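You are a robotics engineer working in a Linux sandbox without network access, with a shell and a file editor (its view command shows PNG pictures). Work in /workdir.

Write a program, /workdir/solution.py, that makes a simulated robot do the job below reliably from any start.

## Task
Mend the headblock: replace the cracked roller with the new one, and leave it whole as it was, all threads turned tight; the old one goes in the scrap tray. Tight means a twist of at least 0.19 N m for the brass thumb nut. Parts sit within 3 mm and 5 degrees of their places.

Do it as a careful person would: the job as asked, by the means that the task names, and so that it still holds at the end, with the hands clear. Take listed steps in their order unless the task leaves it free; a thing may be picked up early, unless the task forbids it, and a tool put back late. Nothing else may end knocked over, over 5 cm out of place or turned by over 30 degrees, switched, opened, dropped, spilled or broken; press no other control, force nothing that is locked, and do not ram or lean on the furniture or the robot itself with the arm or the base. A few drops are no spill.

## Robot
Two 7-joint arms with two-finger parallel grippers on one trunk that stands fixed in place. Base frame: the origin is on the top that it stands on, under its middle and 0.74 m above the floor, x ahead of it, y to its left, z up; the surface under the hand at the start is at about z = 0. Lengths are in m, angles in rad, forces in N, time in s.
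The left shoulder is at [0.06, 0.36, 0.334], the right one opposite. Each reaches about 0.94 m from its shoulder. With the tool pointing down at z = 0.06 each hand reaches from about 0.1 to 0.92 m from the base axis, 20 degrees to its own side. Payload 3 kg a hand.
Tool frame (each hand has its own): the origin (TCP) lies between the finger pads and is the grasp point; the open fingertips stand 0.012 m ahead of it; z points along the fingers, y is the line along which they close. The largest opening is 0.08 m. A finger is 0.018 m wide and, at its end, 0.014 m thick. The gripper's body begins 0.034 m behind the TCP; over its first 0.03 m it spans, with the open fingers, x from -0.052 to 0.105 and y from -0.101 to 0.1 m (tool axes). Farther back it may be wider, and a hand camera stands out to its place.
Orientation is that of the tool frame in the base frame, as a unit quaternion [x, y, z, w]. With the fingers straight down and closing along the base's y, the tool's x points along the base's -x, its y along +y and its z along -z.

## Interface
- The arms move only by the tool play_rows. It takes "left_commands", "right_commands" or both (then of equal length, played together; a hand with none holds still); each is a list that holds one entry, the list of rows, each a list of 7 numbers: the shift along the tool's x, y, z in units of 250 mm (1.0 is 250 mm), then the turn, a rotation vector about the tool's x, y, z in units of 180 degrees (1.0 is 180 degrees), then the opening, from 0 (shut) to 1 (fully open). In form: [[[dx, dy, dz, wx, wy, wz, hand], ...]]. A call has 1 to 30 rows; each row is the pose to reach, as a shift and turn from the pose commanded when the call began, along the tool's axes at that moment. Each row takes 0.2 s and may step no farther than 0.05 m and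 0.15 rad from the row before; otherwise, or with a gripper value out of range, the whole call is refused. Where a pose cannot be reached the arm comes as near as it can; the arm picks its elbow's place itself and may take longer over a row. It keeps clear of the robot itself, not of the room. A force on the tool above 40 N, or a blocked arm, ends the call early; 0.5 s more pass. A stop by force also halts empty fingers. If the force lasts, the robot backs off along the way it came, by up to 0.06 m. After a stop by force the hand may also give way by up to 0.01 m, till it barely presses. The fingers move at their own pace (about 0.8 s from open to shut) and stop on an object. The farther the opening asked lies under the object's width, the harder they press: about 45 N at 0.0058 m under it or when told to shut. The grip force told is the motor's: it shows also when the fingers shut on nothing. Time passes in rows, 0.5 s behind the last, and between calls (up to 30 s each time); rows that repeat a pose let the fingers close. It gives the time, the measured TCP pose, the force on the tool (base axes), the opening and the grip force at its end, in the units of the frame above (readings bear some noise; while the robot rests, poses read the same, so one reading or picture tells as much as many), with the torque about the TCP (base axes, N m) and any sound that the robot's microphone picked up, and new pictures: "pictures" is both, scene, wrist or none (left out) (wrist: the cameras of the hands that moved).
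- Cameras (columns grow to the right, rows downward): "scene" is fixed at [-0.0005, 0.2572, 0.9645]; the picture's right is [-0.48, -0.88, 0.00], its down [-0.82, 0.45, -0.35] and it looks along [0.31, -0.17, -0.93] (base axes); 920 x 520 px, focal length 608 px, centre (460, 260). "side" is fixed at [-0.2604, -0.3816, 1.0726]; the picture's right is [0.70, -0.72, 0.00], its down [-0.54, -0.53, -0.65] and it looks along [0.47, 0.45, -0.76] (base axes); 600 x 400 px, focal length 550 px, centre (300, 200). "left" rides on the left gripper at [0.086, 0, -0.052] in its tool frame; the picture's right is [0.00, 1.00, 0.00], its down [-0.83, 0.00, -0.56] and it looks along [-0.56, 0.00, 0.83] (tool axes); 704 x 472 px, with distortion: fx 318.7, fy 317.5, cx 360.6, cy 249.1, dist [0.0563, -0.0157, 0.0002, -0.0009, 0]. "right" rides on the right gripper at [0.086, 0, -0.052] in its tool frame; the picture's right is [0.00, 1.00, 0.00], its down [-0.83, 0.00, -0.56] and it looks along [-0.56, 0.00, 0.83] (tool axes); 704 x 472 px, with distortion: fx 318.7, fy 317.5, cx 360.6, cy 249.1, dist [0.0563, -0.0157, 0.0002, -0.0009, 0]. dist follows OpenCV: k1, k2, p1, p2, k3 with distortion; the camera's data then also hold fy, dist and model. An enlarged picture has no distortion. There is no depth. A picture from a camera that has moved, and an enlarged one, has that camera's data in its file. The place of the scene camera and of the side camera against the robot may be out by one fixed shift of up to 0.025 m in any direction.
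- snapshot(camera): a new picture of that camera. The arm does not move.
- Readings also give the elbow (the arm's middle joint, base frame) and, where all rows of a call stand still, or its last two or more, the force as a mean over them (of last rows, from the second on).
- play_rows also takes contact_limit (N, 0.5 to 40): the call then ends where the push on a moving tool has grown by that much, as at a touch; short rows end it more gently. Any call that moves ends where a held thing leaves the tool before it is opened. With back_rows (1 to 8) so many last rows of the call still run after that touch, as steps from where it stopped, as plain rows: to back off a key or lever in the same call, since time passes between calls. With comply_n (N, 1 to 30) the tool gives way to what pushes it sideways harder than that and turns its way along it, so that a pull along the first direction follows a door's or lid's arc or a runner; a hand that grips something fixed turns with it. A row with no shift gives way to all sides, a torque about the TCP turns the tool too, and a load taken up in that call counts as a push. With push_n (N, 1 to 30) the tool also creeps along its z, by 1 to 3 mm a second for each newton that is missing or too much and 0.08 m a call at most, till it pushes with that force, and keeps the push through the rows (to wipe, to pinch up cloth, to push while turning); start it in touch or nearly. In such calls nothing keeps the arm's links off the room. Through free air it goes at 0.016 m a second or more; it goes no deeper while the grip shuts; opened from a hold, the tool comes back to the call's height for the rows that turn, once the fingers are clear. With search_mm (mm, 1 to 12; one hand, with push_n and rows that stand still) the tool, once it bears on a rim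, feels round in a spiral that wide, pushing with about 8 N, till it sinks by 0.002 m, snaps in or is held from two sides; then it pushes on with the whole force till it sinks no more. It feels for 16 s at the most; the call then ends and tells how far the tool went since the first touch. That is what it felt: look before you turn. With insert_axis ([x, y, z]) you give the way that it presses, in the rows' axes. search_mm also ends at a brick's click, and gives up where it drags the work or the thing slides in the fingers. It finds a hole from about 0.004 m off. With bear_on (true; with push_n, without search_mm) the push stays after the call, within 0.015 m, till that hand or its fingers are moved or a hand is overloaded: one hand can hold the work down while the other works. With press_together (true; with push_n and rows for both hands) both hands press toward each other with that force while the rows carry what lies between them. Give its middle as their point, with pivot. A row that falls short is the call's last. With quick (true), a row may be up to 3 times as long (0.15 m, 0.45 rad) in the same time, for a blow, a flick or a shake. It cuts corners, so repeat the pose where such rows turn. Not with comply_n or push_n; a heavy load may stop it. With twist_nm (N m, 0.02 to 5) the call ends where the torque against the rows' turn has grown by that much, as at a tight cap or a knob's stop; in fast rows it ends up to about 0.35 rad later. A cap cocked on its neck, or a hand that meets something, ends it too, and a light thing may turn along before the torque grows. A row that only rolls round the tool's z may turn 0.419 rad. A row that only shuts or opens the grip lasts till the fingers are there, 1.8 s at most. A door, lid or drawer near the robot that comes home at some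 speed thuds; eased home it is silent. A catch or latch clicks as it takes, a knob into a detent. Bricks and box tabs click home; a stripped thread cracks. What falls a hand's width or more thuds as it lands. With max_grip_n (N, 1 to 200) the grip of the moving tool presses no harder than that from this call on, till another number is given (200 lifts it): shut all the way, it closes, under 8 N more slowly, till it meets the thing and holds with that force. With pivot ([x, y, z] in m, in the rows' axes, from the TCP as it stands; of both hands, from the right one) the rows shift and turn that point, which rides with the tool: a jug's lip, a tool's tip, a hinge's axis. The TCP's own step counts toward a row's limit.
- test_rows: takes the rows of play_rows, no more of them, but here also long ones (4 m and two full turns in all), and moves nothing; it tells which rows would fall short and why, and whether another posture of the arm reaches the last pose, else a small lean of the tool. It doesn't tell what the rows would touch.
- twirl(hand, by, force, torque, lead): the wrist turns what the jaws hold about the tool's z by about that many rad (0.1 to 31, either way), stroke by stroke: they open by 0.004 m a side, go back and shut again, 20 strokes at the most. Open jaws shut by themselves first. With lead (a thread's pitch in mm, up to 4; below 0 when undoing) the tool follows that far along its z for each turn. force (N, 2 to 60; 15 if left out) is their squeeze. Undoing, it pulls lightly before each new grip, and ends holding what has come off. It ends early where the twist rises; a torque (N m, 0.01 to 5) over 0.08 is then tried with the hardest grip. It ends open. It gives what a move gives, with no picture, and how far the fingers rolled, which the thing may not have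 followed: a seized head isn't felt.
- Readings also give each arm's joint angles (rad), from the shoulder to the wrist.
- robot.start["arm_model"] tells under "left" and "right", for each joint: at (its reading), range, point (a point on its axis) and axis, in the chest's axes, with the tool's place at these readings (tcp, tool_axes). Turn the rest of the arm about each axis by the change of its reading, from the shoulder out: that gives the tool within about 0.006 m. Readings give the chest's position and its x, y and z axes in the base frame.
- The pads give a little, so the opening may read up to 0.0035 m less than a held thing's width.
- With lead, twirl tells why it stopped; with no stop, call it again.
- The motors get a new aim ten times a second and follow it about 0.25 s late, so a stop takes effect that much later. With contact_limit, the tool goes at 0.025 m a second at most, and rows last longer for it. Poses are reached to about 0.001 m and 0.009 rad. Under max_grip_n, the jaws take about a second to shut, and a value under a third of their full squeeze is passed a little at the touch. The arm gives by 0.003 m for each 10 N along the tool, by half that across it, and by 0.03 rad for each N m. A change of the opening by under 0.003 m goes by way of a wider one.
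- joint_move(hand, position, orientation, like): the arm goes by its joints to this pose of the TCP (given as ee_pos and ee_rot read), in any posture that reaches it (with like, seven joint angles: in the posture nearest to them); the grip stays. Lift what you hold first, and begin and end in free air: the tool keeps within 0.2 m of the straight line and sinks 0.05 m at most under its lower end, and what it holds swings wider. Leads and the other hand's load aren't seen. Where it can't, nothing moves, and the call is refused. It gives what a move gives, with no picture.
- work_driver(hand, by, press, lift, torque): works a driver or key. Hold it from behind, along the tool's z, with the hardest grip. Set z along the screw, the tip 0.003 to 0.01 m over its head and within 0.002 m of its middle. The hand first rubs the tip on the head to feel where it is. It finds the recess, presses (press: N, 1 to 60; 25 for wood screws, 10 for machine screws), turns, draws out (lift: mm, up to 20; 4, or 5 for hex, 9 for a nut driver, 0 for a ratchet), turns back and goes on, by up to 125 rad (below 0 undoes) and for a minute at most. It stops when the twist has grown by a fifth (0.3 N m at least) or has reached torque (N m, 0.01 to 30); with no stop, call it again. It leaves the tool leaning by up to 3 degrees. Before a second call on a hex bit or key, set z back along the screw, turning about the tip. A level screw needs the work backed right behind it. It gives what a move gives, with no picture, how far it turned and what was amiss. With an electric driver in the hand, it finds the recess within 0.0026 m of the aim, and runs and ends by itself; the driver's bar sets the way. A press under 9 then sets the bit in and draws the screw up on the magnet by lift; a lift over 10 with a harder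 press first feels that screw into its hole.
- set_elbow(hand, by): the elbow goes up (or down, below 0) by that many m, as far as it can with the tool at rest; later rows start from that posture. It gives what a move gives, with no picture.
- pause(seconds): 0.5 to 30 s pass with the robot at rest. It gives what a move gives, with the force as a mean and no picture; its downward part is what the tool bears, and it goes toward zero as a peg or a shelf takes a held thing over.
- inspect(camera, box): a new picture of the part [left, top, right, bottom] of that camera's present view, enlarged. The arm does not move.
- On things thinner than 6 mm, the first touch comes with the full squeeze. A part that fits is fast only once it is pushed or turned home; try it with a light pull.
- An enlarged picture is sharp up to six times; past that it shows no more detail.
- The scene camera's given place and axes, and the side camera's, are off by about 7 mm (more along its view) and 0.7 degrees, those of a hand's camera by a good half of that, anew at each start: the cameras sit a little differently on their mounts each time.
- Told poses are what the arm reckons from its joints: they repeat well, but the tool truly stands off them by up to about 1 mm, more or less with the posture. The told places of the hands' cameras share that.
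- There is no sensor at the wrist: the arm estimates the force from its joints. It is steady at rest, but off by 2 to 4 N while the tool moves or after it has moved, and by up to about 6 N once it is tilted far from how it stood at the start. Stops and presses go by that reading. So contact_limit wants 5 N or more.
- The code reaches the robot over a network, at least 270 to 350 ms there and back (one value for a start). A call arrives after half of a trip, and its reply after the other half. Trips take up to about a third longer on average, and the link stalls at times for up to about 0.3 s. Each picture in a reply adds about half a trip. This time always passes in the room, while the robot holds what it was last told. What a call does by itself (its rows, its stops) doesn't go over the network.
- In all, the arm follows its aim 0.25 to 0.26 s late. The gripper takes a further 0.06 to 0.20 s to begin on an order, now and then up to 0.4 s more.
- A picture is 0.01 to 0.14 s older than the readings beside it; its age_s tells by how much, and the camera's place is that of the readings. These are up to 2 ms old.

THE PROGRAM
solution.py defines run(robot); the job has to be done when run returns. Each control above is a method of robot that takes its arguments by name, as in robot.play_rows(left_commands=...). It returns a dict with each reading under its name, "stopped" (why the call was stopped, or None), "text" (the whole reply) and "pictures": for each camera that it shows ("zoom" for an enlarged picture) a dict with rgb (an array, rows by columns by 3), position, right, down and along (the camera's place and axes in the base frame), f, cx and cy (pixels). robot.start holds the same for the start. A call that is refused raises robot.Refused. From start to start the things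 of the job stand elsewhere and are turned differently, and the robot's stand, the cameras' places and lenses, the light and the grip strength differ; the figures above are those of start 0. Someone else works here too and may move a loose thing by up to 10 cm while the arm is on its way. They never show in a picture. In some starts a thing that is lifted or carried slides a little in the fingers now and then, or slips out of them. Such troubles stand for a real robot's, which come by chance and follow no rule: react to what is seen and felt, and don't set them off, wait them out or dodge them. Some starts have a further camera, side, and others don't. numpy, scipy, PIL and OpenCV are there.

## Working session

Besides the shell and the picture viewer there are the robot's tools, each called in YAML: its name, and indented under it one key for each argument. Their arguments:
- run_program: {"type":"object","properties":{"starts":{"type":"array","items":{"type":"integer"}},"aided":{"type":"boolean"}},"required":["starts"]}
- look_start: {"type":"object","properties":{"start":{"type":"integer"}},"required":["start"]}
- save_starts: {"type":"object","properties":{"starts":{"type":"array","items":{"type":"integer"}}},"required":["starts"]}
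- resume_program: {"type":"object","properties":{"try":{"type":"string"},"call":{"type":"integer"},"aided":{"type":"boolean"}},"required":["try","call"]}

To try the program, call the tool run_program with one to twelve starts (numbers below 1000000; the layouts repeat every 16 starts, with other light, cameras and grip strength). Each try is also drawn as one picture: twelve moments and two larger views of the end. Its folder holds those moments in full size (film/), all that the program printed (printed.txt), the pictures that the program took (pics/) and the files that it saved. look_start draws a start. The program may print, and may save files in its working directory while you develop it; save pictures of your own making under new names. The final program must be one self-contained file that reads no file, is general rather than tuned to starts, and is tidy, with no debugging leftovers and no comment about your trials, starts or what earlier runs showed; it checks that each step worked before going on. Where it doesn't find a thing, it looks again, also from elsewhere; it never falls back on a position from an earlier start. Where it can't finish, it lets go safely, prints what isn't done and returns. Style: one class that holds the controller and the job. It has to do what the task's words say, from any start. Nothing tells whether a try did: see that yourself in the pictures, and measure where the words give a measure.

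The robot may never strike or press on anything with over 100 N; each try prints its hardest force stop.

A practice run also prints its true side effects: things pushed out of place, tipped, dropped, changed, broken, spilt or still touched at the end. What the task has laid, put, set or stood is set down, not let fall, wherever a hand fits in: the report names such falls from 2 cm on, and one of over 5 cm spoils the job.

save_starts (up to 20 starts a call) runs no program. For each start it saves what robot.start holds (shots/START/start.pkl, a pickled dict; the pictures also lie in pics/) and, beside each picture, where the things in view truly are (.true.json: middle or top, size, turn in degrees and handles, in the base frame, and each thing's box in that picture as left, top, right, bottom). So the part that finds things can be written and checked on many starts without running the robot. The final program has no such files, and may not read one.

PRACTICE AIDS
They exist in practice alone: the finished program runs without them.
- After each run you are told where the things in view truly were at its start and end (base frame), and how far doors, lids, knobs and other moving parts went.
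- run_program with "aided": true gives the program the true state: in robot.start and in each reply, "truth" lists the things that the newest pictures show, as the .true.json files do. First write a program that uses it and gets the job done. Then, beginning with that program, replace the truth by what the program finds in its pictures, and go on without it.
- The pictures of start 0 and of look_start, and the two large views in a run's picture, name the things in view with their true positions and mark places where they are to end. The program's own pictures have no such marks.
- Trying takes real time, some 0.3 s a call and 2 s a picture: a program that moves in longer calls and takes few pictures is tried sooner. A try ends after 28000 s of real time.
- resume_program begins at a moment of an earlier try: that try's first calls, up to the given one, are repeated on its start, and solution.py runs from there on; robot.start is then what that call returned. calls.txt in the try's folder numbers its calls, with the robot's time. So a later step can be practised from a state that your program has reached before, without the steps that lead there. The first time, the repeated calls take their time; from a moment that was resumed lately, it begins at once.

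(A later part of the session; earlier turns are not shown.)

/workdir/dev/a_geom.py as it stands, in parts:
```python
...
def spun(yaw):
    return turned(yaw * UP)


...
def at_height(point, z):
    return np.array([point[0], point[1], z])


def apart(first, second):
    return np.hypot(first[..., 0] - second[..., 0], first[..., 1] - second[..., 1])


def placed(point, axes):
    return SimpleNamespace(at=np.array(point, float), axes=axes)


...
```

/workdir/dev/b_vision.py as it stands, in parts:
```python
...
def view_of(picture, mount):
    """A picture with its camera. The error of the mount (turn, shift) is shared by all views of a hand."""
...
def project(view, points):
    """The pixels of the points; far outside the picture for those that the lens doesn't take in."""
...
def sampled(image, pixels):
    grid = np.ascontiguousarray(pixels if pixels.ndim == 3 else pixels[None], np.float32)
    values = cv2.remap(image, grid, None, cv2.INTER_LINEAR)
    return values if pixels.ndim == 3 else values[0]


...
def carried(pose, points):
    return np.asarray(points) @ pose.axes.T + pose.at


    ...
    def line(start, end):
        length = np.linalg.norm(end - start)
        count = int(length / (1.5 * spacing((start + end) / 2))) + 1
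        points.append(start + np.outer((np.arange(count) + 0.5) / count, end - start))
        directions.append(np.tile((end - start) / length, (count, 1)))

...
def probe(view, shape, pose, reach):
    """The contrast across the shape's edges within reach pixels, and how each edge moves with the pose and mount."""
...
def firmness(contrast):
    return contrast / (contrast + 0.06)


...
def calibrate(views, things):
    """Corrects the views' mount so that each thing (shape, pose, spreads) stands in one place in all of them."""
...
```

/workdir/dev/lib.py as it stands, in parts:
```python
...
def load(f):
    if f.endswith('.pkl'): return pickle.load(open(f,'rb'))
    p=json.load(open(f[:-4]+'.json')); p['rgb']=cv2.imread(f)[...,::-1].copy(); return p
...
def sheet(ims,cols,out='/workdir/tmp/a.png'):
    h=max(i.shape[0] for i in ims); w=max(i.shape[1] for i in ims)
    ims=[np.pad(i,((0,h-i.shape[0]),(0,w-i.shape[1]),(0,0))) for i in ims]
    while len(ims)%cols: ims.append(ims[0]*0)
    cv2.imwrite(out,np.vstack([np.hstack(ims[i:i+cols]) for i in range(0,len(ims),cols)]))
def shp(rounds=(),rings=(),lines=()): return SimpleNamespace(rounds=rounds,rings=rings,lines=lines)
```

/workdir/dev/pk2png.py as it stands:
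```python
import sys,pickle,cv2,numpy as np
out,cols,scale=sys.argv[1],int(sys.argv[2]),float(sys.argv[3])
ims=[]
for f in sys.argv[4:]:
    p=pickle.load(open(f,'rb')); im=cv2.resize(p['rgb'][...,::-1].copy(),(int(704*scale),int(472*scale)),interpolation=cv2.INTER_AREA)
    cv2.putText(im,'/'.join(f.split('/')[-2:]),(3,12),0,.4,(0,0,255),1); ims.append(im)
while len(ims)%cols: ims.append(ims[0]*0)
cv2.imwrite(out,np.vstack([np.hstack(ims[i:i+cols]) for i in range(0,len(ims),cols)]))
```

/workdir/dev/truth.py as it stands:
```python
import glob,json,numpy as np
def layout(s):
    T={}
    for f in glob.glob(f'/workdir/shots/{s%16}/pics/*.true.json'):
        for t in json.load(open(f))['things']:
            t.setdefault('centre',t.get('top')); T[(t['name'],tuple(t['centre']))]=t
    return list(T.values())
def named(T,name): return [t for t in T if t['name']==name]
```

View /workdir/tmp/a.png

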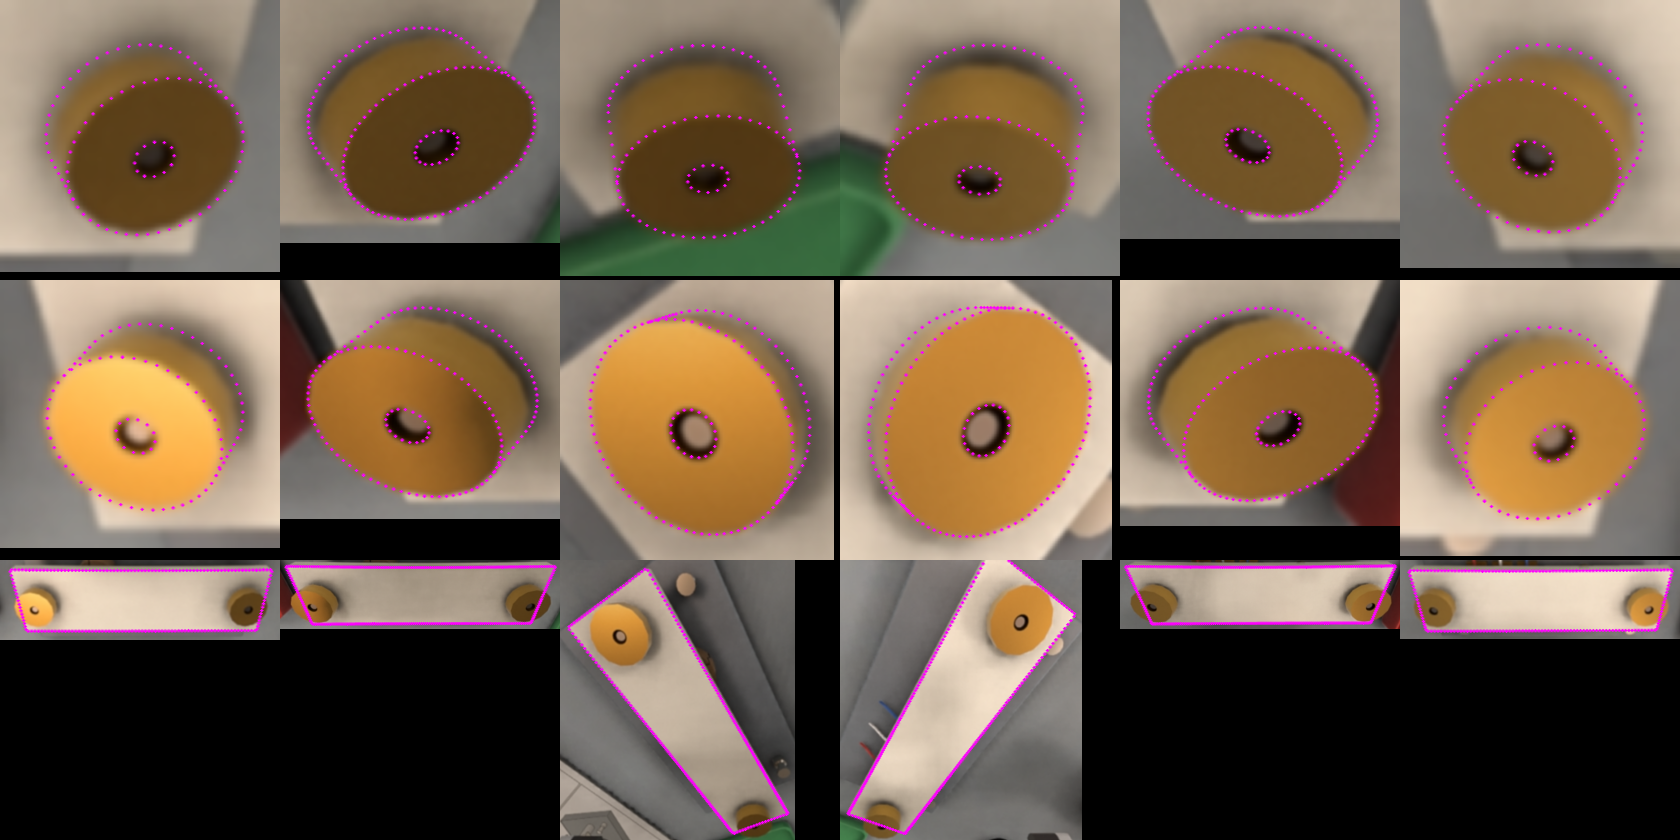

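```bash
cd /workdir; cat >> dev/lib.py <<'E'
def response(views, shape, poses):
    """mean contrast exactly on the model's edges"""
    tot=[]
    for v,p in zip(views,poses if isinstance(poses,list) else [poses]*len(views)):
        f=probe(v,shape,p,0)
        if f: tot.append(firmness(f.contrast[:,0]).mean()+0.002*f.change[:,0].mean())
    return np.mean(tot) if tot else 0
def tune(views, make, x0, steps, poses):
    from scipy.optimize import minimize
    x0=np.array(x0,float); steps=np.array(steps,float)
    r=minimize(lambda d:-response(views,make(*(x0+d*steps)),poses),np.zeros(len(x0)),method='Nelder-Mead',options=dict(initial_simplex=np.vstack([np.zeros(len(x0)),np.eye(len(x0))]),xatol=.02,fatol=1e-4))
    return (x0+r.x*steps),-r.fun
E
cat > tmp/s.py <<'E'
exec(open('dev/lib.py').read())
NUT=shp(rounds=[(0,0,.01335,-.003,.007)],rings=[(0,0,.003,.007)])
a,b=.094,.025
def rect(a,b,z=0): return [((-a,b,z),(a,b,z)),((-a,-b,z),(a,-b,z)),((a,-b,z),(a,b,z)),((-a,-b,z),(-a,b,z))]
COVER=shp(lines=rect(a,b))
M={}
for s in (3,5,7,9):
    T=layout(s); mount=np.zeros(6)
    views=[view_of(load(f),mount) for f in sorted(glob.glob(f'runs/012_start{s}/cal*.pkl'))]
    hb=named(T,'headblock')[0]; R=spun(np.radians(hb['yaw']))
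    things=[(NUT,placed(n['centre'],np.eye(3)),(.01,.01,.0001,0,0,0)) for n in named(T,'brass thumb nut')]
    things.append((COVER,placed(at_height(hb['centre'],.058),R),(.01,.01,.001,0,0,.05)))
    poses,q=calibrate(views,things); M[s]=mount
    print(s,q,np.degrees(mount[:3]),mount[3:]*1e3,apart(poses[0].at,poses[1].at),poses[2].at[2])
    for p in poses[:2]:
        print('  nut',tune(views,lambda r,lo:shp(rounds=[(0,0,r,lo,.007)]),(.0133,-.003),(.0003,.0005),p)[0]*1e3, tune(views,lambda r,z:shp(rings=[(0,0,r,z)]),(.003,.007),(.0003,.0005),p)[0]*1e3)
    print('  cover',tune(views,lambda a,b,z:shp(lines=rect(a,b,z)),(.094,.025,0),(.0003,.0003,.0003),poses[2])[0]*1e3)
    blk=placed(at_height(poses[0].at+poses[1].at,0)/2,poses[2].axes)
    print('  base',tune(views,lambda a,b,z:shp(lines=rect(a,b,z)),(.1,.055,.008),(.001,.001,.002),blk))
pickle.dump(M,open('tmp/mounts.pkl','wb'))
E
python3 tmp/s.py; python3 dev/pk2png.py tmp/b.png 3 0.8 runs/007_start0/{r0,r1,r2z,r3,n0,n1z,n2,n2z,n3,spindle,c0,cover,t0z,t1z,stud}.pkl
```

```text
3 0.934050189947324 [-0.1278  0.6357 -0.2988] [ 0.5109 -2.7933 -6.1611] 0.15604784987111073 0.05770883846134485
  nut [13.137  -3.0787] [3.063  7.0167]
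  nut [13.2393 -2.9138] [3.175  6.8582]
  cover [94.0577 25.0798  0.0121]
  base (array([0.0996, 0.0552, 0.0053]), np.float64(0.3745212256908417))
5 0.9234770853928981 [ 0.063   0.2384 -0.2311] [-0.9153  2.433   1.4659] 0.15638146875748432 0.05786284175872017
  nut [13.2139 -3.0994] [3.1435 6.9788]
  nut [13.2985 -2.9777] [3.1995 6.8101]
  cover [94.0418 24.9794  0.0242]
  base (array([0.1012, 0.0553, 0.0095]), np.float64(0.302743524312973))
7 0.914247568107189 [-0.1152  0.4022 -0.069 ] [ 1.6553 -1.3104  3.1898] 0.15632920578975976 0.05779641099815884
  nut [13.2418 -2.9406] [3.1518 7.02  ]
  nut [13.2488 -3.0172] [3.1343 6.9158]
  cover [94.1314 25.0171  0.0677]
  base (array([0.1018, 0.0553, 0.005 ]), np.float64(0.37267616391181946))
9 0.9528084737000867 [-0.1647  0.04   -0.1506] [1.0126 2.6055 3.2483] 0.15635542568870167 0.05778204306487831
  nut [13.1906 -3.2142] [3.1318 7.0466]
  nut [13.2994 -2.8871] [3.2004 6.8472]
  cover [94.1004 25.0108 -0.0112]
  base (array([0.103 , 0.0552, 0.0021]), np.float64(0.3369476795196533))
```

View /workdir/tmp/b.png

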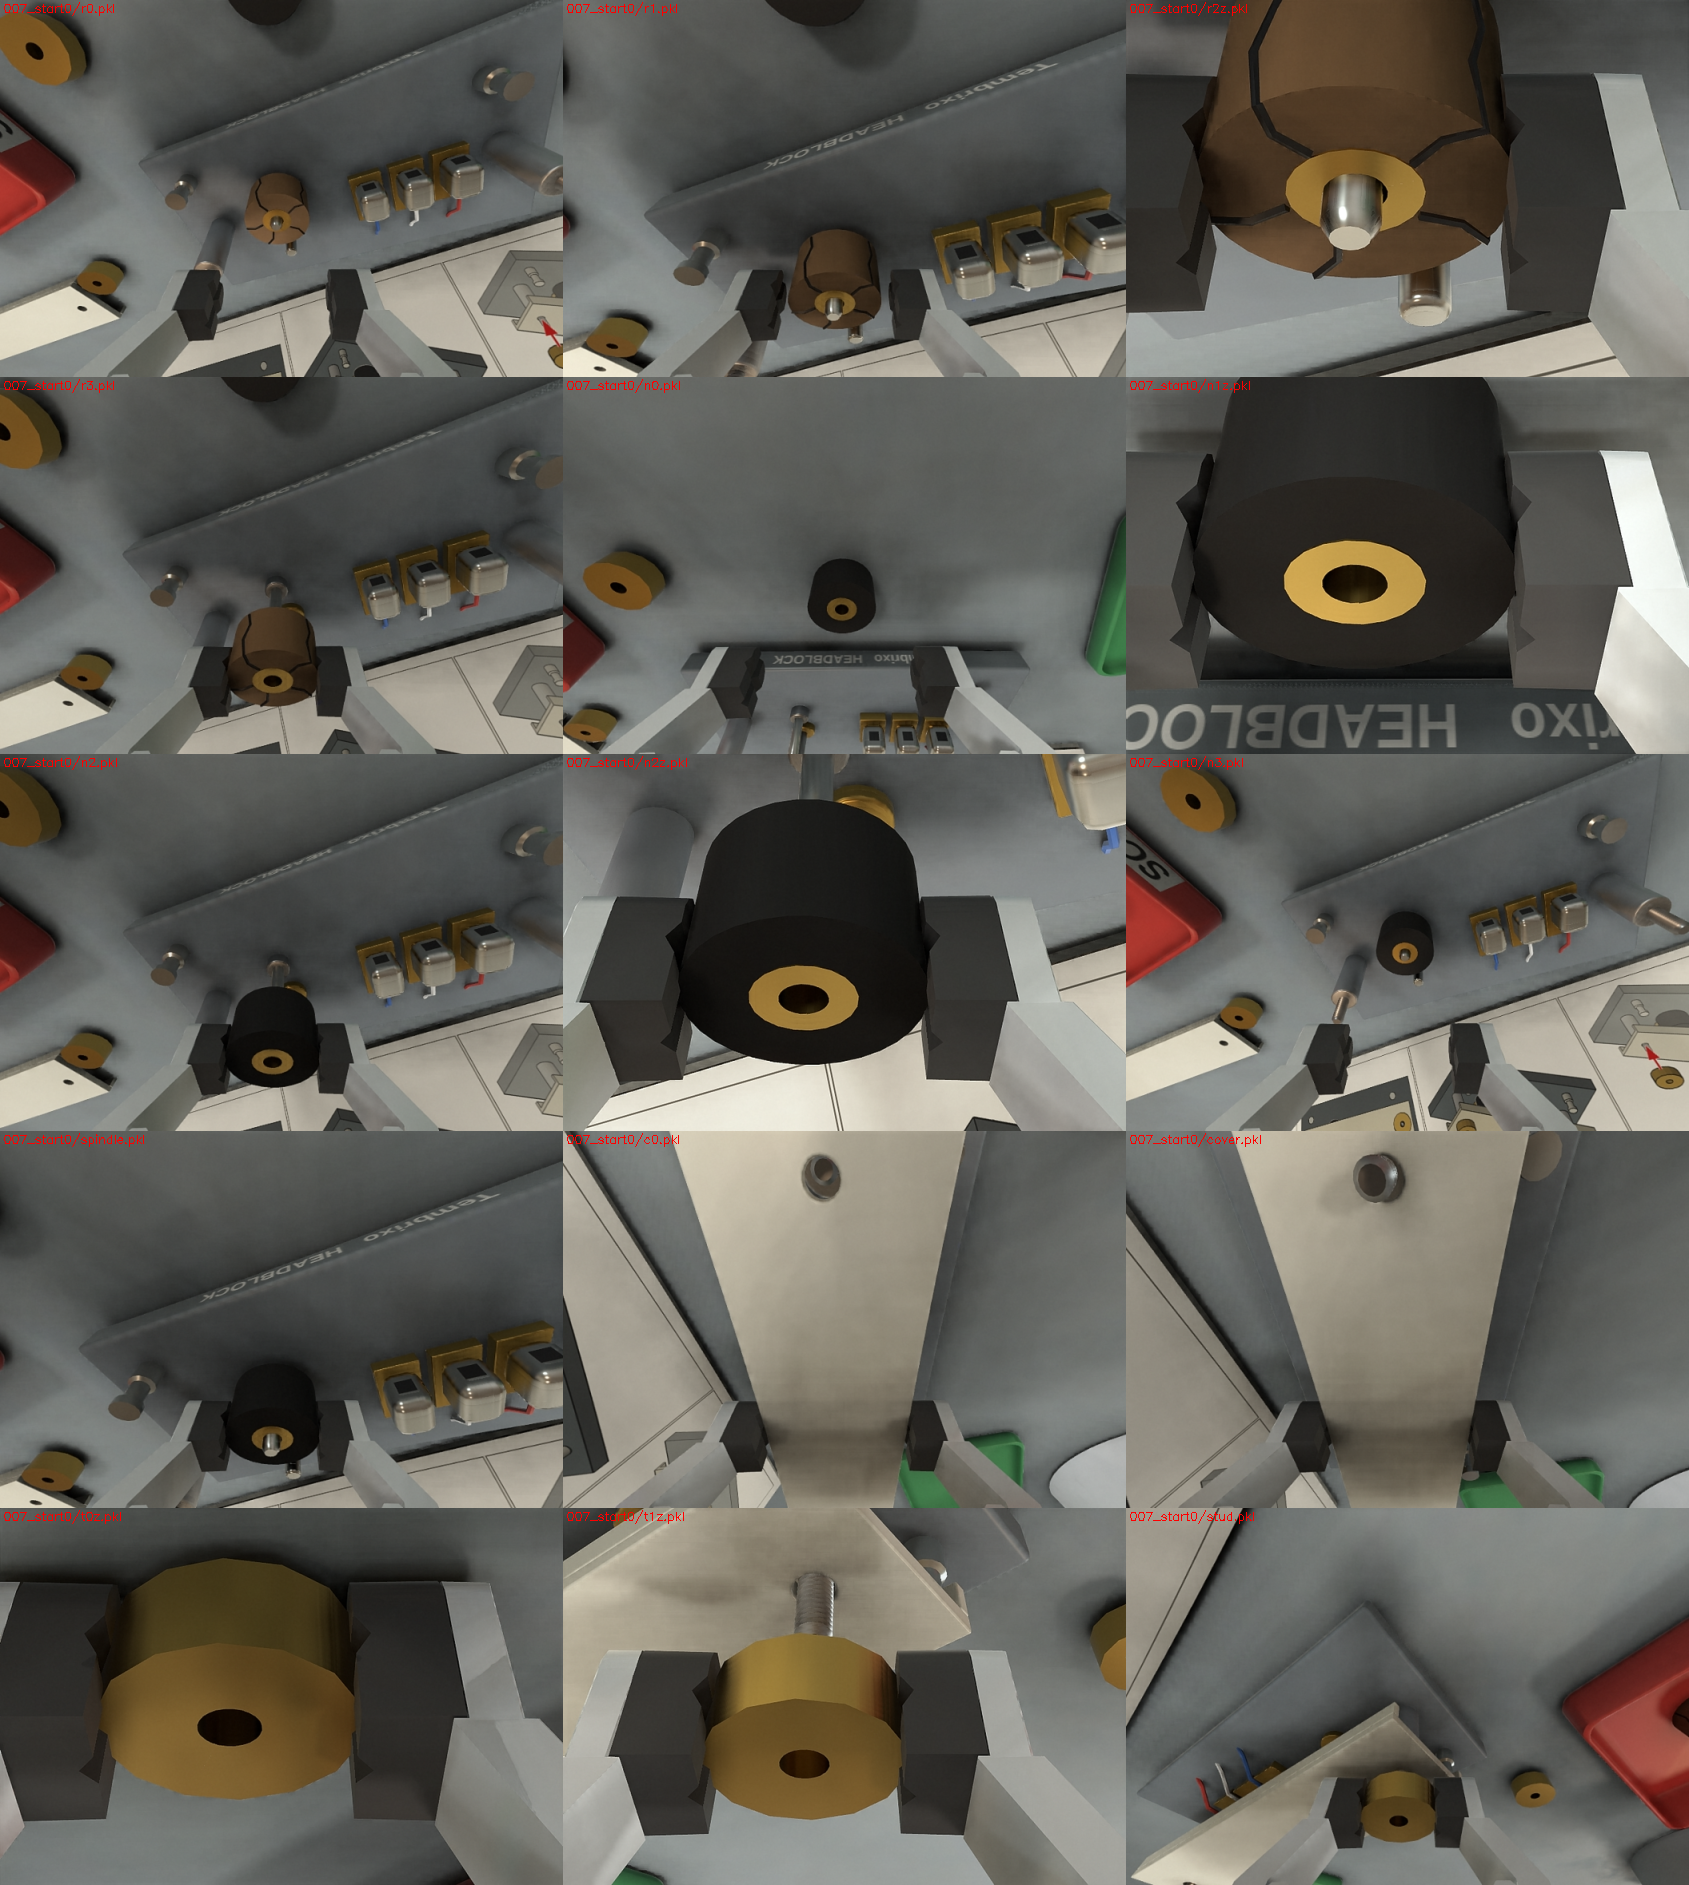

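```bash
cd /workdir; cat > tmp/s.py <<'E'
exec(open('dev/lib.py').read())
NUT=shp(rounds=[(0,0,.01325,-.003,.007)],rings=[(0,0,.00315,.007)])
ROL=shp(rounds=[(0,0,.0153,-.01,.01)],rings=[(0,0,.0063,.0102),(0,0,.0029,.0102)])
mount=np.zeros(6)
names=[f'open{k}' for k in range(6)]+['r0','r1','r3','n0','n2','n3','spindle']
pics=[load(f'runs/007_start0/{n}.pkl') for n in names]
views=[view_of(p,mount) for p in pics]
print(pics[0].keys())
T={}
for p in pics[:6]:
    for t in p.get('truth',[]): T[(t['name'],tuple(t.get('centre',t.get('top'))))]=t
for t in T.values(): print(t['name'],t.get('centre'),t.get('yaw'))
E
python3 tmp/s.py; ls runs/007_start0; tail -20 runs/007_start0/printed.txt | cut -c1-200; cat dev/e6.py | head -50
```

```text
dict_keys(['position', 'right', 'down', 'along', 'f', 'cx', 'cy', 'fy', 'dist', 'model', 'age_s', 'rgb', 'readings', 'truth'])
headblock [0.311, 0.155, 0.035] -96.0
new roller [0.209, 0.159, 0.01] -91.0
head cover [0.33, -0.16, 0.006] -90.0
brass thumb nut [0.19, 0.06, 0.007] -56.0
brass thumb nut [0.311, -0.041, 0.007] 23.0
cracked roller [0.184, -0.046, 0.014] -2.0
scrap tray None -176.0
headblock leaflet [0.501, 0.133, 0.133] -88.0
green spares tray [0.22, 0.361, 0.006] -78.0
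scrap tray [0.182, -0.045, 0.014] -176.0
green tile block [0.51, 0.46, 0.048] 89.0
green tour shirt [0.293, 0.591, 0.032] None
step three key [0.477, 0.789, 0.123] None
step two key [0.435, 0.789, 0.123] None
step four key [0.519, 0.789, 0.123] None
step one key [0.393, 0.789, 0.123] None
c0.pkl
calls.txt
cover.pkl
film
film.png
n0.pkl
n1z.pkl
n2.pkl
n2z.pkl
n3.pkl
open0.pkl
open1.pkl
open2.pkl
open3.pkl
open4.pkl
open5.pkl
pics
printed.txt
r0.pkl
r1.pkl
r2z.pkl
r3.pkl
solution.py
spindle.pkl
stud.pkl
t0z.pkl
t1z.pkl
tray.pkl
   truth [('eadblock', [0.311, 0.155, 0.035], -96.0, 0), ('w roller', [0.209, 0.159, 0.01], -91.0, 0), ('ad cover', [0.33, -0.16, 0.006], -90.0, 0), ('humb nut', [0.19, 0.06, 0.007], -56.0, 0), ('humb
tray t 511.7 p [ 0.1836 -0.0452  0.0258] yaw 68.91 z [ 2.8e-03 -5.0e-04 -1.0e+00] F [-1.1, -0.1, 0.3] T [0.07, -0.22, 0.16] w 0.03 16.3 q [0.318, 0.389, 0.6, 2.737, -1.232, 0.23, 0.904] stop stopped i
    >> stopped in row 9 (right hand): the force on the tool changed by as much as was asked; the commanded pose now lies on the row's line, as far along as the tool got
   truth [('eadblock', [0.311, 0.155, 0.035], -96.0, 0), ('w roller', [0.209, 0.159, 0.01], -91.0, 0), ('ad cover', [0.33, -0.16, 0.006], -90.0, 0), ('humb nut', [0.19, 0.06, 0.007], -56.0, 0), ('humb
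shut t 543.3 p [0.2091 0.1584 0.0208] yaw -6.19 z [ 0.  0. -1.] F [-1.5, -0.3, -2.0] T [0.13, -0.04, 0.21] w 0.0316 18.2 q [0.806, 0.628, 0.424, 2.185, -0.599, 0.443, 1.815] stop None
   truth [('eadblock', [0.311, 0.155, 0.035], -96.0, 0), ('w roller', [0.296, 0.12, 0.064], -111.0, 0), ('ad cover', [0.33, -0.16, 0.006], -90.0, 0), ('humb nut', [0.19, 0.06, 0.007], -56.0, 0), ('hum
spindle t 554.0 p [0.2959 0.1207 0.0448] yaw -26.02 z [ 0.  0. -1.] F [-2.5, 0.1, -1.8] T [0.05, -0.15, 0.28] w 0.0312 17.7 q [0.754, 0.524, 0.319, 2.236, -0.384, 0.433, 1.838] stop stopped in row 16 
    >> stopped in row 16 (right hand): the force on the tool changed by as much as was asked; the commanded pose now lies on the row's line, as far along as the tool got
   truth [('eadblock', [0.311, 0.155, 0.035], -96.0, 0), ('w roller', [0.296, 0.121, 0.034], -111.0, 0), ('ad cover', [0.33, -0.16, 0.006], -90.0, 0), ('humb nut', [0.19, 0.06, 0.007], -56.0, 0), ('hu
   truth [('eadblock', [0.311, 0.155, 0.035], -96.0, 0), ('w roller', [0.296, 0.12, 0.034], -111.0, 0), ('ad cover', [0.33, -0.16, 0.006], -90.0, 0), ('humb nut', [0.19, 0.06, 0.007], -56.0, 0), ('hum
shut t 565.1 p [ 0.33   -0.1609  0.015 ] yaw 89.84 z [ 0.0042 -0.0014 -1.    ] F [-0.9, -0.9, -1.0] T [0.18, -0.13, 0.15] w 0.0499 21.5 q [0.459, 0.332, -0.002, 2.805, -0.747, 0.005, -0.363] stop None
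   truth [('eadblock', [0.311, 0.155, 0.035], -96.0, 0), ('w roller', [0.296, 0.12, 0.034], -111.0, 0), ('ad cover', [0.312, 0.156, 0.075], -96.0, 0), ('humb nut', [0.19, 0.06, 0.007], -56.0, 0), ('hu
cover t 574.9 p [0.3106 0.1542 0.0623] yaw 83.68 z [ 0.  0. -1.] F [-1.9, 0.6, -1.1] T [0.08, -0.21, 0.29] w 0.0499 20.9 q [0.541, 0.616, 0.553, 2.094, -0.581, 0.585, 0.049] stop stopped in row 11 (ri
    >> stopped in row 11 (right hand): the force on the tool changed by as much as was asked; the commanded pose now lies on the row's line, as far along as the tool got
   truth [('eadblock', [0.311, 0.155, 0.035], -96.0, 0), ('w roller', [0.296, 0.12, 0.034], -111.0, 0), ('ad cover', [0.312, 0.156, 0.053], -96.0, 0), ('humb nut', [0.19, 0.06, 0.007], -56.0, 0), ('hu
shut t 583.9 p [ 0.3119 -0.0415  0.0142] yaw 137.55 z [-0.0026 -0.0011 -1.    ] F [-1.9, 0.2, -1.0] T [0.13, -0.07, 0.12] w 0.0246 21.9 q [0.253, 0.473, 0.461, 2.567, -0.946, 0.25, -0.801] stop None
   truth [('eadblock', [0.311, 0.155, 0.035], -96.0, 0), ('w roller', [0.296, 0.12, 0.034], -111.0, 0), ('ad cover', [0.312, 0.156, 0.053], -96.0, 0), ('humb nut', [0.19, 0.06, 0.007], -56.0, 0), ('hu
stud t 592.2 p [0.3036 0.0766 0.0778] yaw 137.55 z [ 0. -0. -1.] F [-1.1, -0.7, 0.1] T [0.1, -0.11, 0.14] w 0.0246 21.4 q [0.258, 0.478, 0.731, 2.351, -0.668, 0.518, -0.871] stop stopped in row 7 (rig
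    >> stopped in row 7 (right hand): the force on the tool changed by as much as was asked; the commanded pose now lies on the row's line, as far along as the tool got
   truth [('eadblock', [0.311, 0.155, 0.035], -96.0, 0), ('w roller', [0.296, 0.12, 0.034], -111.0, 0), ('ad cover', [0.311, 0.156, 0.053], -96.0, 0), ('humb nut', [0.19, 0.06, 0.007], -56.0, 0), ('hu
def run(robot):
    b = B(robot); h = 'right'
    def tr():
        print('   truth', [(t['name'][-8:], t['centre'], t['yaw'], t['tilt']) for t in b.last['truth'] if t['name'] in ('brass thumb nut','headblock','cracked roller','head cover', 'new roller')])
    def down_to(p, z0, z1, tag):
        b.go(h, [p[0], p[1], z0]); b.move(h, [p[0], p[1], z1], step=0.002, contact_limit=6); b.show(h, tag); b.snap(h, tag); tr()
    c = np.array([0.311,0.155,0]); yaw = np.radians(-6)
    ro = np.array([0.2961,0.1205,0]); Rr = down(yaw-np.radians(20))
    b.go(h, ro+[0,0,0.09], Rr, grip=0.5); b.snap(h, 'r0')
    b.move(h, ro+[0,0,0.045], step=0.005, contact_limit=8); b.show(h, 'at old'); b.snap(h, 'r1')
    b.move(h, grip=0.0, max_grip_n=20); b.show(h, 'shut'); b.zoom(h, [280,310,440,450], 'r2z')
    b.move(h, ro+[0,0,0.075], step=0.004); b.show(h, 'lift'); b.snap(h, 'r3'); tr()
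    b.go(h, ro+[0,0,0.11]); b.go(h, [0.183,-0.045,0.11], down(1.2)); down_to([0.183,-0.045], 0.04, 0.012, 'tray')
    b.move(h, grip=0.6); b.go(h, [0.183,-0.045,0.12])
    for k, (dx, dy, z, y) in enumerate([(0.02,0,0.12,0), (0,0.0,0.11,1.57), (0.0,0.03,0.12,0.8), (-0.02,0.0,0.12,2.4), (0.03,0.0,0.2,0.0), (0.0,0.0,0.09,-0.5)]):
        b.go(h, c+[dx,dy,z], down(yaw+y), grip=1); b.snap(h, f'open{k}')
        pic = b.last['pictures'][h] if 'pictures' in b.last and h in b.last['pictures'] else None
    n = np.array([0.209,0.159,0])
    b.go(h, n+[0,0,0.12], down(yaw)); b.go(h, n+[0,0,0.06], grip=0.6); b.snap(h, 'n0'); b.go(h, n+[0,0,0.021])
    b.move(h, grip=0.0); b.show(h, 'shut'); b.zoom(h, [280,310,440,450], 'n1z')
    b.go(h, n+[0,0,0.11]); b.go(h, ro+[0,0,0.11], Rr); b.go(h, ro+[0,0,0.075]); b.snap(h, 'n2'); b.zoom(h, [280,270,440,450], 'n2z'); tr()
    down_to(ro, 0.072, 0.038, 'spindle')
    b.move(h, grip=0.47); b.go(h, ro+[0,0,0.11]); b.snap(h, 'n3'); tr()
    cv = np.array([0.331,-0.16,0])
    b.go(h, cv+[0,0,0.11], down(1.57), grip=1); b.go(h, cv+[0,0,0.0145]); b.move(h, grip=0.0, max_grip_n=25); b.show(h, 'shut')
    b.go(h, cv+[0,0,0.11]); b.go(h, c+[0,0,0.11], down(yaw+np.pi/2)); b.go(h, c+[0,0,0.085]); b.snap(h, 'c0'); tr()
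    down_to(c, 0.08, 0.055, 'cover')
    b.move(h, grip=1); b.go(h, c+[0,0,0.12]); 
    nt = np.array([0.311,-0.041,0])
    b.go(h, nt+[0,0,0.12], down(2.4)); b.go(h, nt+[0,0,0.0145], grip=0.6); b.move(h, grip=0.0); b.show(h, 'shut'); b.zoom(h, [280,310,440,450], 't0z')
    st = np.array([0.3029,0.0774,0])
    b.go(h, nt+[0,0,0.11]); b.go(h, st+[0,0,0.11]); b.go(h, st+[0,0,0.09]); b.zoom(h, [280,270,440,450], 't1z'); tr()
    down_to(st, 0.088, 0.07, 'stud')
```

```bash
cd /workdir; cat > tmp/s0.py <<'E'
exec(open('dev/lib.py').read())
NUT=shp(rounds=[(0,0,.01325,-.003,.007)],rings=[(0,0,.00315,.007)])
ROL=shp(rounds=[(0,0,.0153,-.01,.01)],rings=[(0,0,.0063,.0102),(0,0,.0029,.0102)])
mount=np.zeros(6)
names=[f'open{k}' for k in range(6)]+['r0','r1','r3','n0','n2','n3','spindle']
pics=[load(f'runs/007_start0/{n}.pkl') for n in names]
views=[view_of(p,mount) for p in pics]
I=np.eye(3)
things=[(NUT,placed([.19,.06,.007],I),(.01,.01,.0001,0,0,0)),(NUT,placed([.311,-.041,.007],I),(.01,.01,.0001,0,0,0)),(ROL,placed([.209,.159,.01],I),(.01,.01,.0003,0,0,0))]
poses,q=calibrate(views[:10],things)
print(q,np.degrees(mount[:3]),mount[3:]*1e3,[p.at for p in poses])
blk=placed([.311,.155,0],spun(np.radians(-96)))
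def ortho(v,pose,z,span=(.11,.065),res=.00025):
    u=np.arange(-span[0],span[0],res); w=np.arange(span[1],-span[1],-res)
    P=np.stack([*np.meshgrid(u,w),np.full((len(w),len(u)),z)],-1)
    im=sampled(v.rgb,project(v,carried(pose,P)))[...,::-1].astype(np.uint8).copy()
    return im
E
cat tmp/s0.py > tmp/s.py; cat >> tmp/s.py <<'E'
# plane sweep: photo-consistency of brass across views
for z in np.arange(.008,.03,.002):
    u=np.arange(-.07,.06,.0005); w=np.arange(-.03,.03,.0005)
    P=np.stack([*np.meshgrid(u,w),np.full((len(w),len(u)),z)],-1)
    B=np.array([sampled(v.shades['brass'].astype(np.float32),project(v,carried(blk,P))) for v in views[:6]])
    print('%.3f'%z,'mounts %.4f'%(B.mean(0)**2)[:,u<.015].mean(),'collar %.4f'%(B.mean(0)**2)[:,u>.015].mean())
ims=[]
for z in (.012,.016):
  for k in (0,1,4):
    im=ortho(views[k],blk,z)
    for a in np.arange(-.1,.11,.02): cv2.putText(im,'%d'%round(a*1e3),(int((a+.11)/.00025)-6,12),0,.4,(0,255,255)); cv2.line(im,(int((a+.11)/.00025),14),(int((a+.11)/.00025),520),(0,255,255),1)
    for b in np.arange(-.06,.061,.02): cv2.line(im,(0,int((.065-b)/.00025)),(880,int((.065-b)/.00025)),(0,255,255),1)
    ims.append(im)
sheet([ims[i] for i in (0,3,1,4,2,5)],2)
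E
python3 tmp/s.py
```

```text
0.859493718188206 [ 0.1619  0.0354 -0.0162] [5.3277 4.6766 4.695 ] [array([0.1903, 0.0595, 0.007 ]), array([ 0.311 , -0.0404,  0.007 ]), array([0.2093, 0.1588, 0.0102])]
0.008 mounts 0.0642 collar 0.0412
0.010 mounts 0.0658 collar 0.0437
0.012 mounts 0.0681 collar 0.0459
0.014 mounts 0.0711 collar 0.0477
0.016 mounts 0.0745 collar 0.0492
0.018 mounts 0.0784 collar 0.0502
0.020 mounts 0.0810 collar 0.0499
0.022 mounts 0.0798 collar 0.0465
0.024 mounts 0.0764 collar 0.0417
0.026 mounts 0.0727 collar 0.0369
0.028 mounts 0.0687 collar 0.0324
```

View /workdir/tmp/a.png

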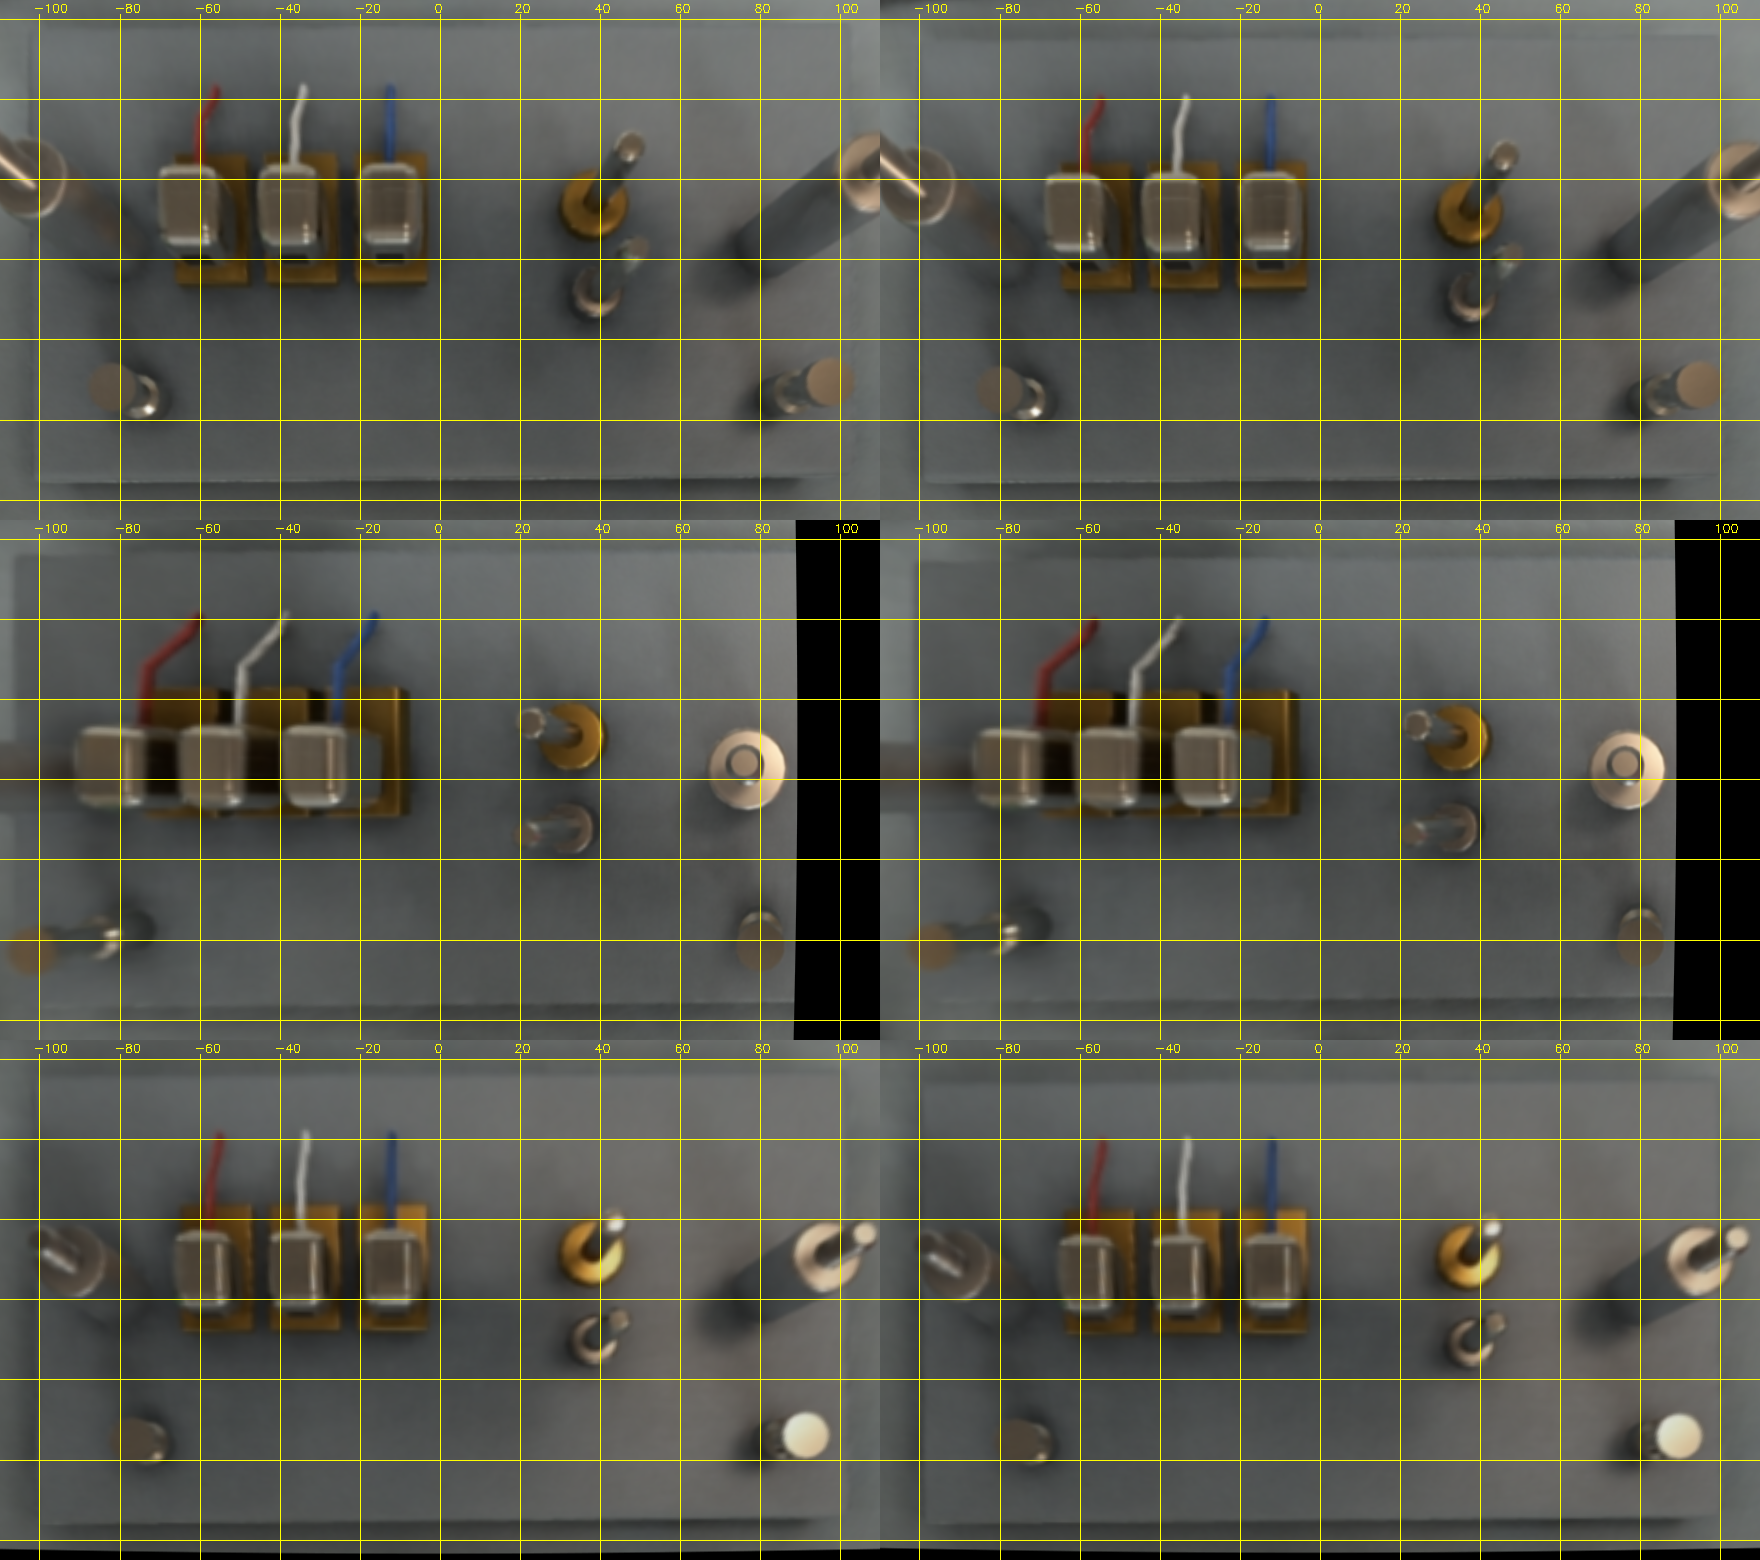

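```bash
cd /workdir; cat tmp/s0.py > tmp/s.py; cat >> tmp/s.py <<'E'
V=views[:6]
rng=np.random.default_rng(0)
def search(make,x0,span,n=400,V=V,pose=None):
    pose=pose or blk
    x0=np.array(x0,float);span=np.array(span,float)
    c=[x0+span*rng.uniform(-1,1,len(x0)) for _ in range(n)]
    sc=[response(V,make(*x),pose) for x in c]
    res=[tune(V,make,c[i],span/4+1e-9,pose) for i in np.argsort(sc)[-4:]]
    x,s=max(res,key=lambda r:r[1]); return (x*1e3).round(2),round(s,2)
ring=lambda x,y,r,z:shp(rings=[(x,y,r,z)])
def rect(x,y,a,b,z): return [((x-a,y+b,z),(x+a,y+b,z)),((x-a,y-b,z),(x+a,y-b,z)),((x+a,y-b,z),(x+a,y+b,z)),((x-a,y-b,z),(x-a,y+b,z))]
print('post+',search(ring,(.078,0,.007,.055),(.001,.001,.001,.002)))
print('post-',search(ring,(-.078,0,.007,.055),(.001,.001,.001,.002)))
print('stud+',search(ring,(.078,0,.0021,.07),(.001,.001,.0003,.001)))
print('stud-',search(ring,(-.078,0,.0021,.07),(.001,.001,.0003,.001)))
print('guide+',search(ring,(.08,-.037,.005,.04),(.003,.003,.001,.006),n=1500))
print('guide-',search(ring,(-.07,-.037,.005,.04),(.003,.003,.001,.006),n=1500))
print('collar',search(ring,(.036,.009,.008,.019),(.002,.002,.001,.002)))
print('shoulder',search(ring,(.036,-.012,.005,.024),(.001,.001,.001,.002)))
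print('spindle',search(ring,(.036,-.012,.0017,.048),(.001,.001,.0004,.003)))
print('capstan',search(ring,(.036,.009,.0025,.046),(.001,.002,.0005,.004)))
for x in (-.056,-.034,-.012): print('mount',search(lambda *a:shp(lines=rect(*a)),(x,.006,.0085,.015,.02),(.001,.002,.001,.001,.001)))
print('base',search(lambda *a:shp(lines=rect(*a)),(0,0,.1,.055,.016),(.001,.001,.001,.001,.004)))
R=[views[i] for i in (1,3,9)]
print('roller bush',search(lambda r,z:shp(rings=[(0,0,r,z)]),(.0063,.01),(.001,.001),V=R,pose=poses[2]))
print('roller hole',search(lambda r,z:shp(rings=[(0,0,r,z)]),(.003,.01),(.001,.001),V=R,pose=poses[2]))
print('roller',search(lambda r,lo,z:shp(rounds=[(0,0,r,lo,z)]),(.0155,-.01,.01),(.001,.001,.001),V=R,pose=poses[2]))
E
python3 tmp/s.py
```

```text
0.859493718188206 [ 0.1619  0.0354 -0.0162] [5.3277 4.6766 4.695 ] [array([0.1903, 0.0595, 0.007 ]), array([ 0.311 , -0.0404,  0.007 ]), array([0.2093, 0.1588, 0.0102])]
post+ (array([77.88,  0.47,  6.92, 54.07]), np.float64(0.66))
post- (array([-78.25,  -0.25,   6.75,  54.09]), np.float64(0.64))
stud+ (array([77.77,  0.87,  1.9 , 70.36]), np.float64(0.7))
stud- (array([-77.68,  -0.4 ,   1.76,  70.56]), np.float64(0.64))
guide+ (array([ 80.11, -35.16,   4.98,  38.38]), np.float64(0.81))
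guide- (array([-69.48, -36.17,   4.92,  38.43]), np.float64(0.53))
collar (array([35.7 ,  9.92,  7.61, 22.02]), np.float64(0.75))
shoulder (array([ 36.16, -11.62,   5.36,  22.82]), np.float64(0.61))
spindle (array([ 36.16, -11.68,   1.85,  49.69]), np.float64(0.58))
capstan (array([35.74,  9.42,  2.52, 46.05]), np.float64(0.65))
mount (array([-54.07,   5.92,   8.4 ,  15.07,  22.55]), np.float64(0.56))
mount (array([-32.78,   6.26,   8.23,  15.05,  21.94]), np.float64(0.62))
mount (array([-11.45,   6.76,   8.03,  14.44,  18.93]), np.float64(0.6))
base (array([ -0.87,   0.03, 100.1 ,  54.92,  16.23]), np.float64(0.42))
roller bush (array([ 7.03, 10.2 ]), np.float64(0.94))
roller hole (array([ 2.98, 10.27]), np.float64(1.04))
roller (array([15.9 , -9.91,  9.93]), np.float64(0.89))
```

```bash
cd /workdir; cat > tmp/s.py <<'E'
exec(open('dev/lib.py').read())
ims=[]
for f in ['runs/012_start3/survey0.pkl','runs/012_start5/survey1.pkl','runs/012_start7/survey3.pkl','runs/012_start9/survey1.pkl','runs/012_start9/cal2.pkl','runs/007_start0/r0.pkl','runs/007_start0/n3.pkl','runs/007_start0/c0.pkl']:
    v=view_of(load(f),np.zeros(6)); im=np.zeros(v.rgb.shape)
    for k,c in dict(table=(90,90,90),cream=(255,255,255),brass=(0,220,255),red=(0,0,255),green=(0,200,0),dark=(160,0,0)).items(): im+=v.shades[k][...,None]*np.array(c)
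    im+=(v.shades['brown']*(1-v.shades['brass']))[...,None]*np.array((200,0,200))
    ims+=[cv2.resize(x,None,fx=.62,fy=.62,interpolation=cv2.INTER_AREA) for x in (v.rgb[...,::-1].astype(np.uint8),np.clip(im,0,255).astype(np.uint8))]
sheet(ims,4)
E
python3 tmp/s.py
```

```text
(no output)
```

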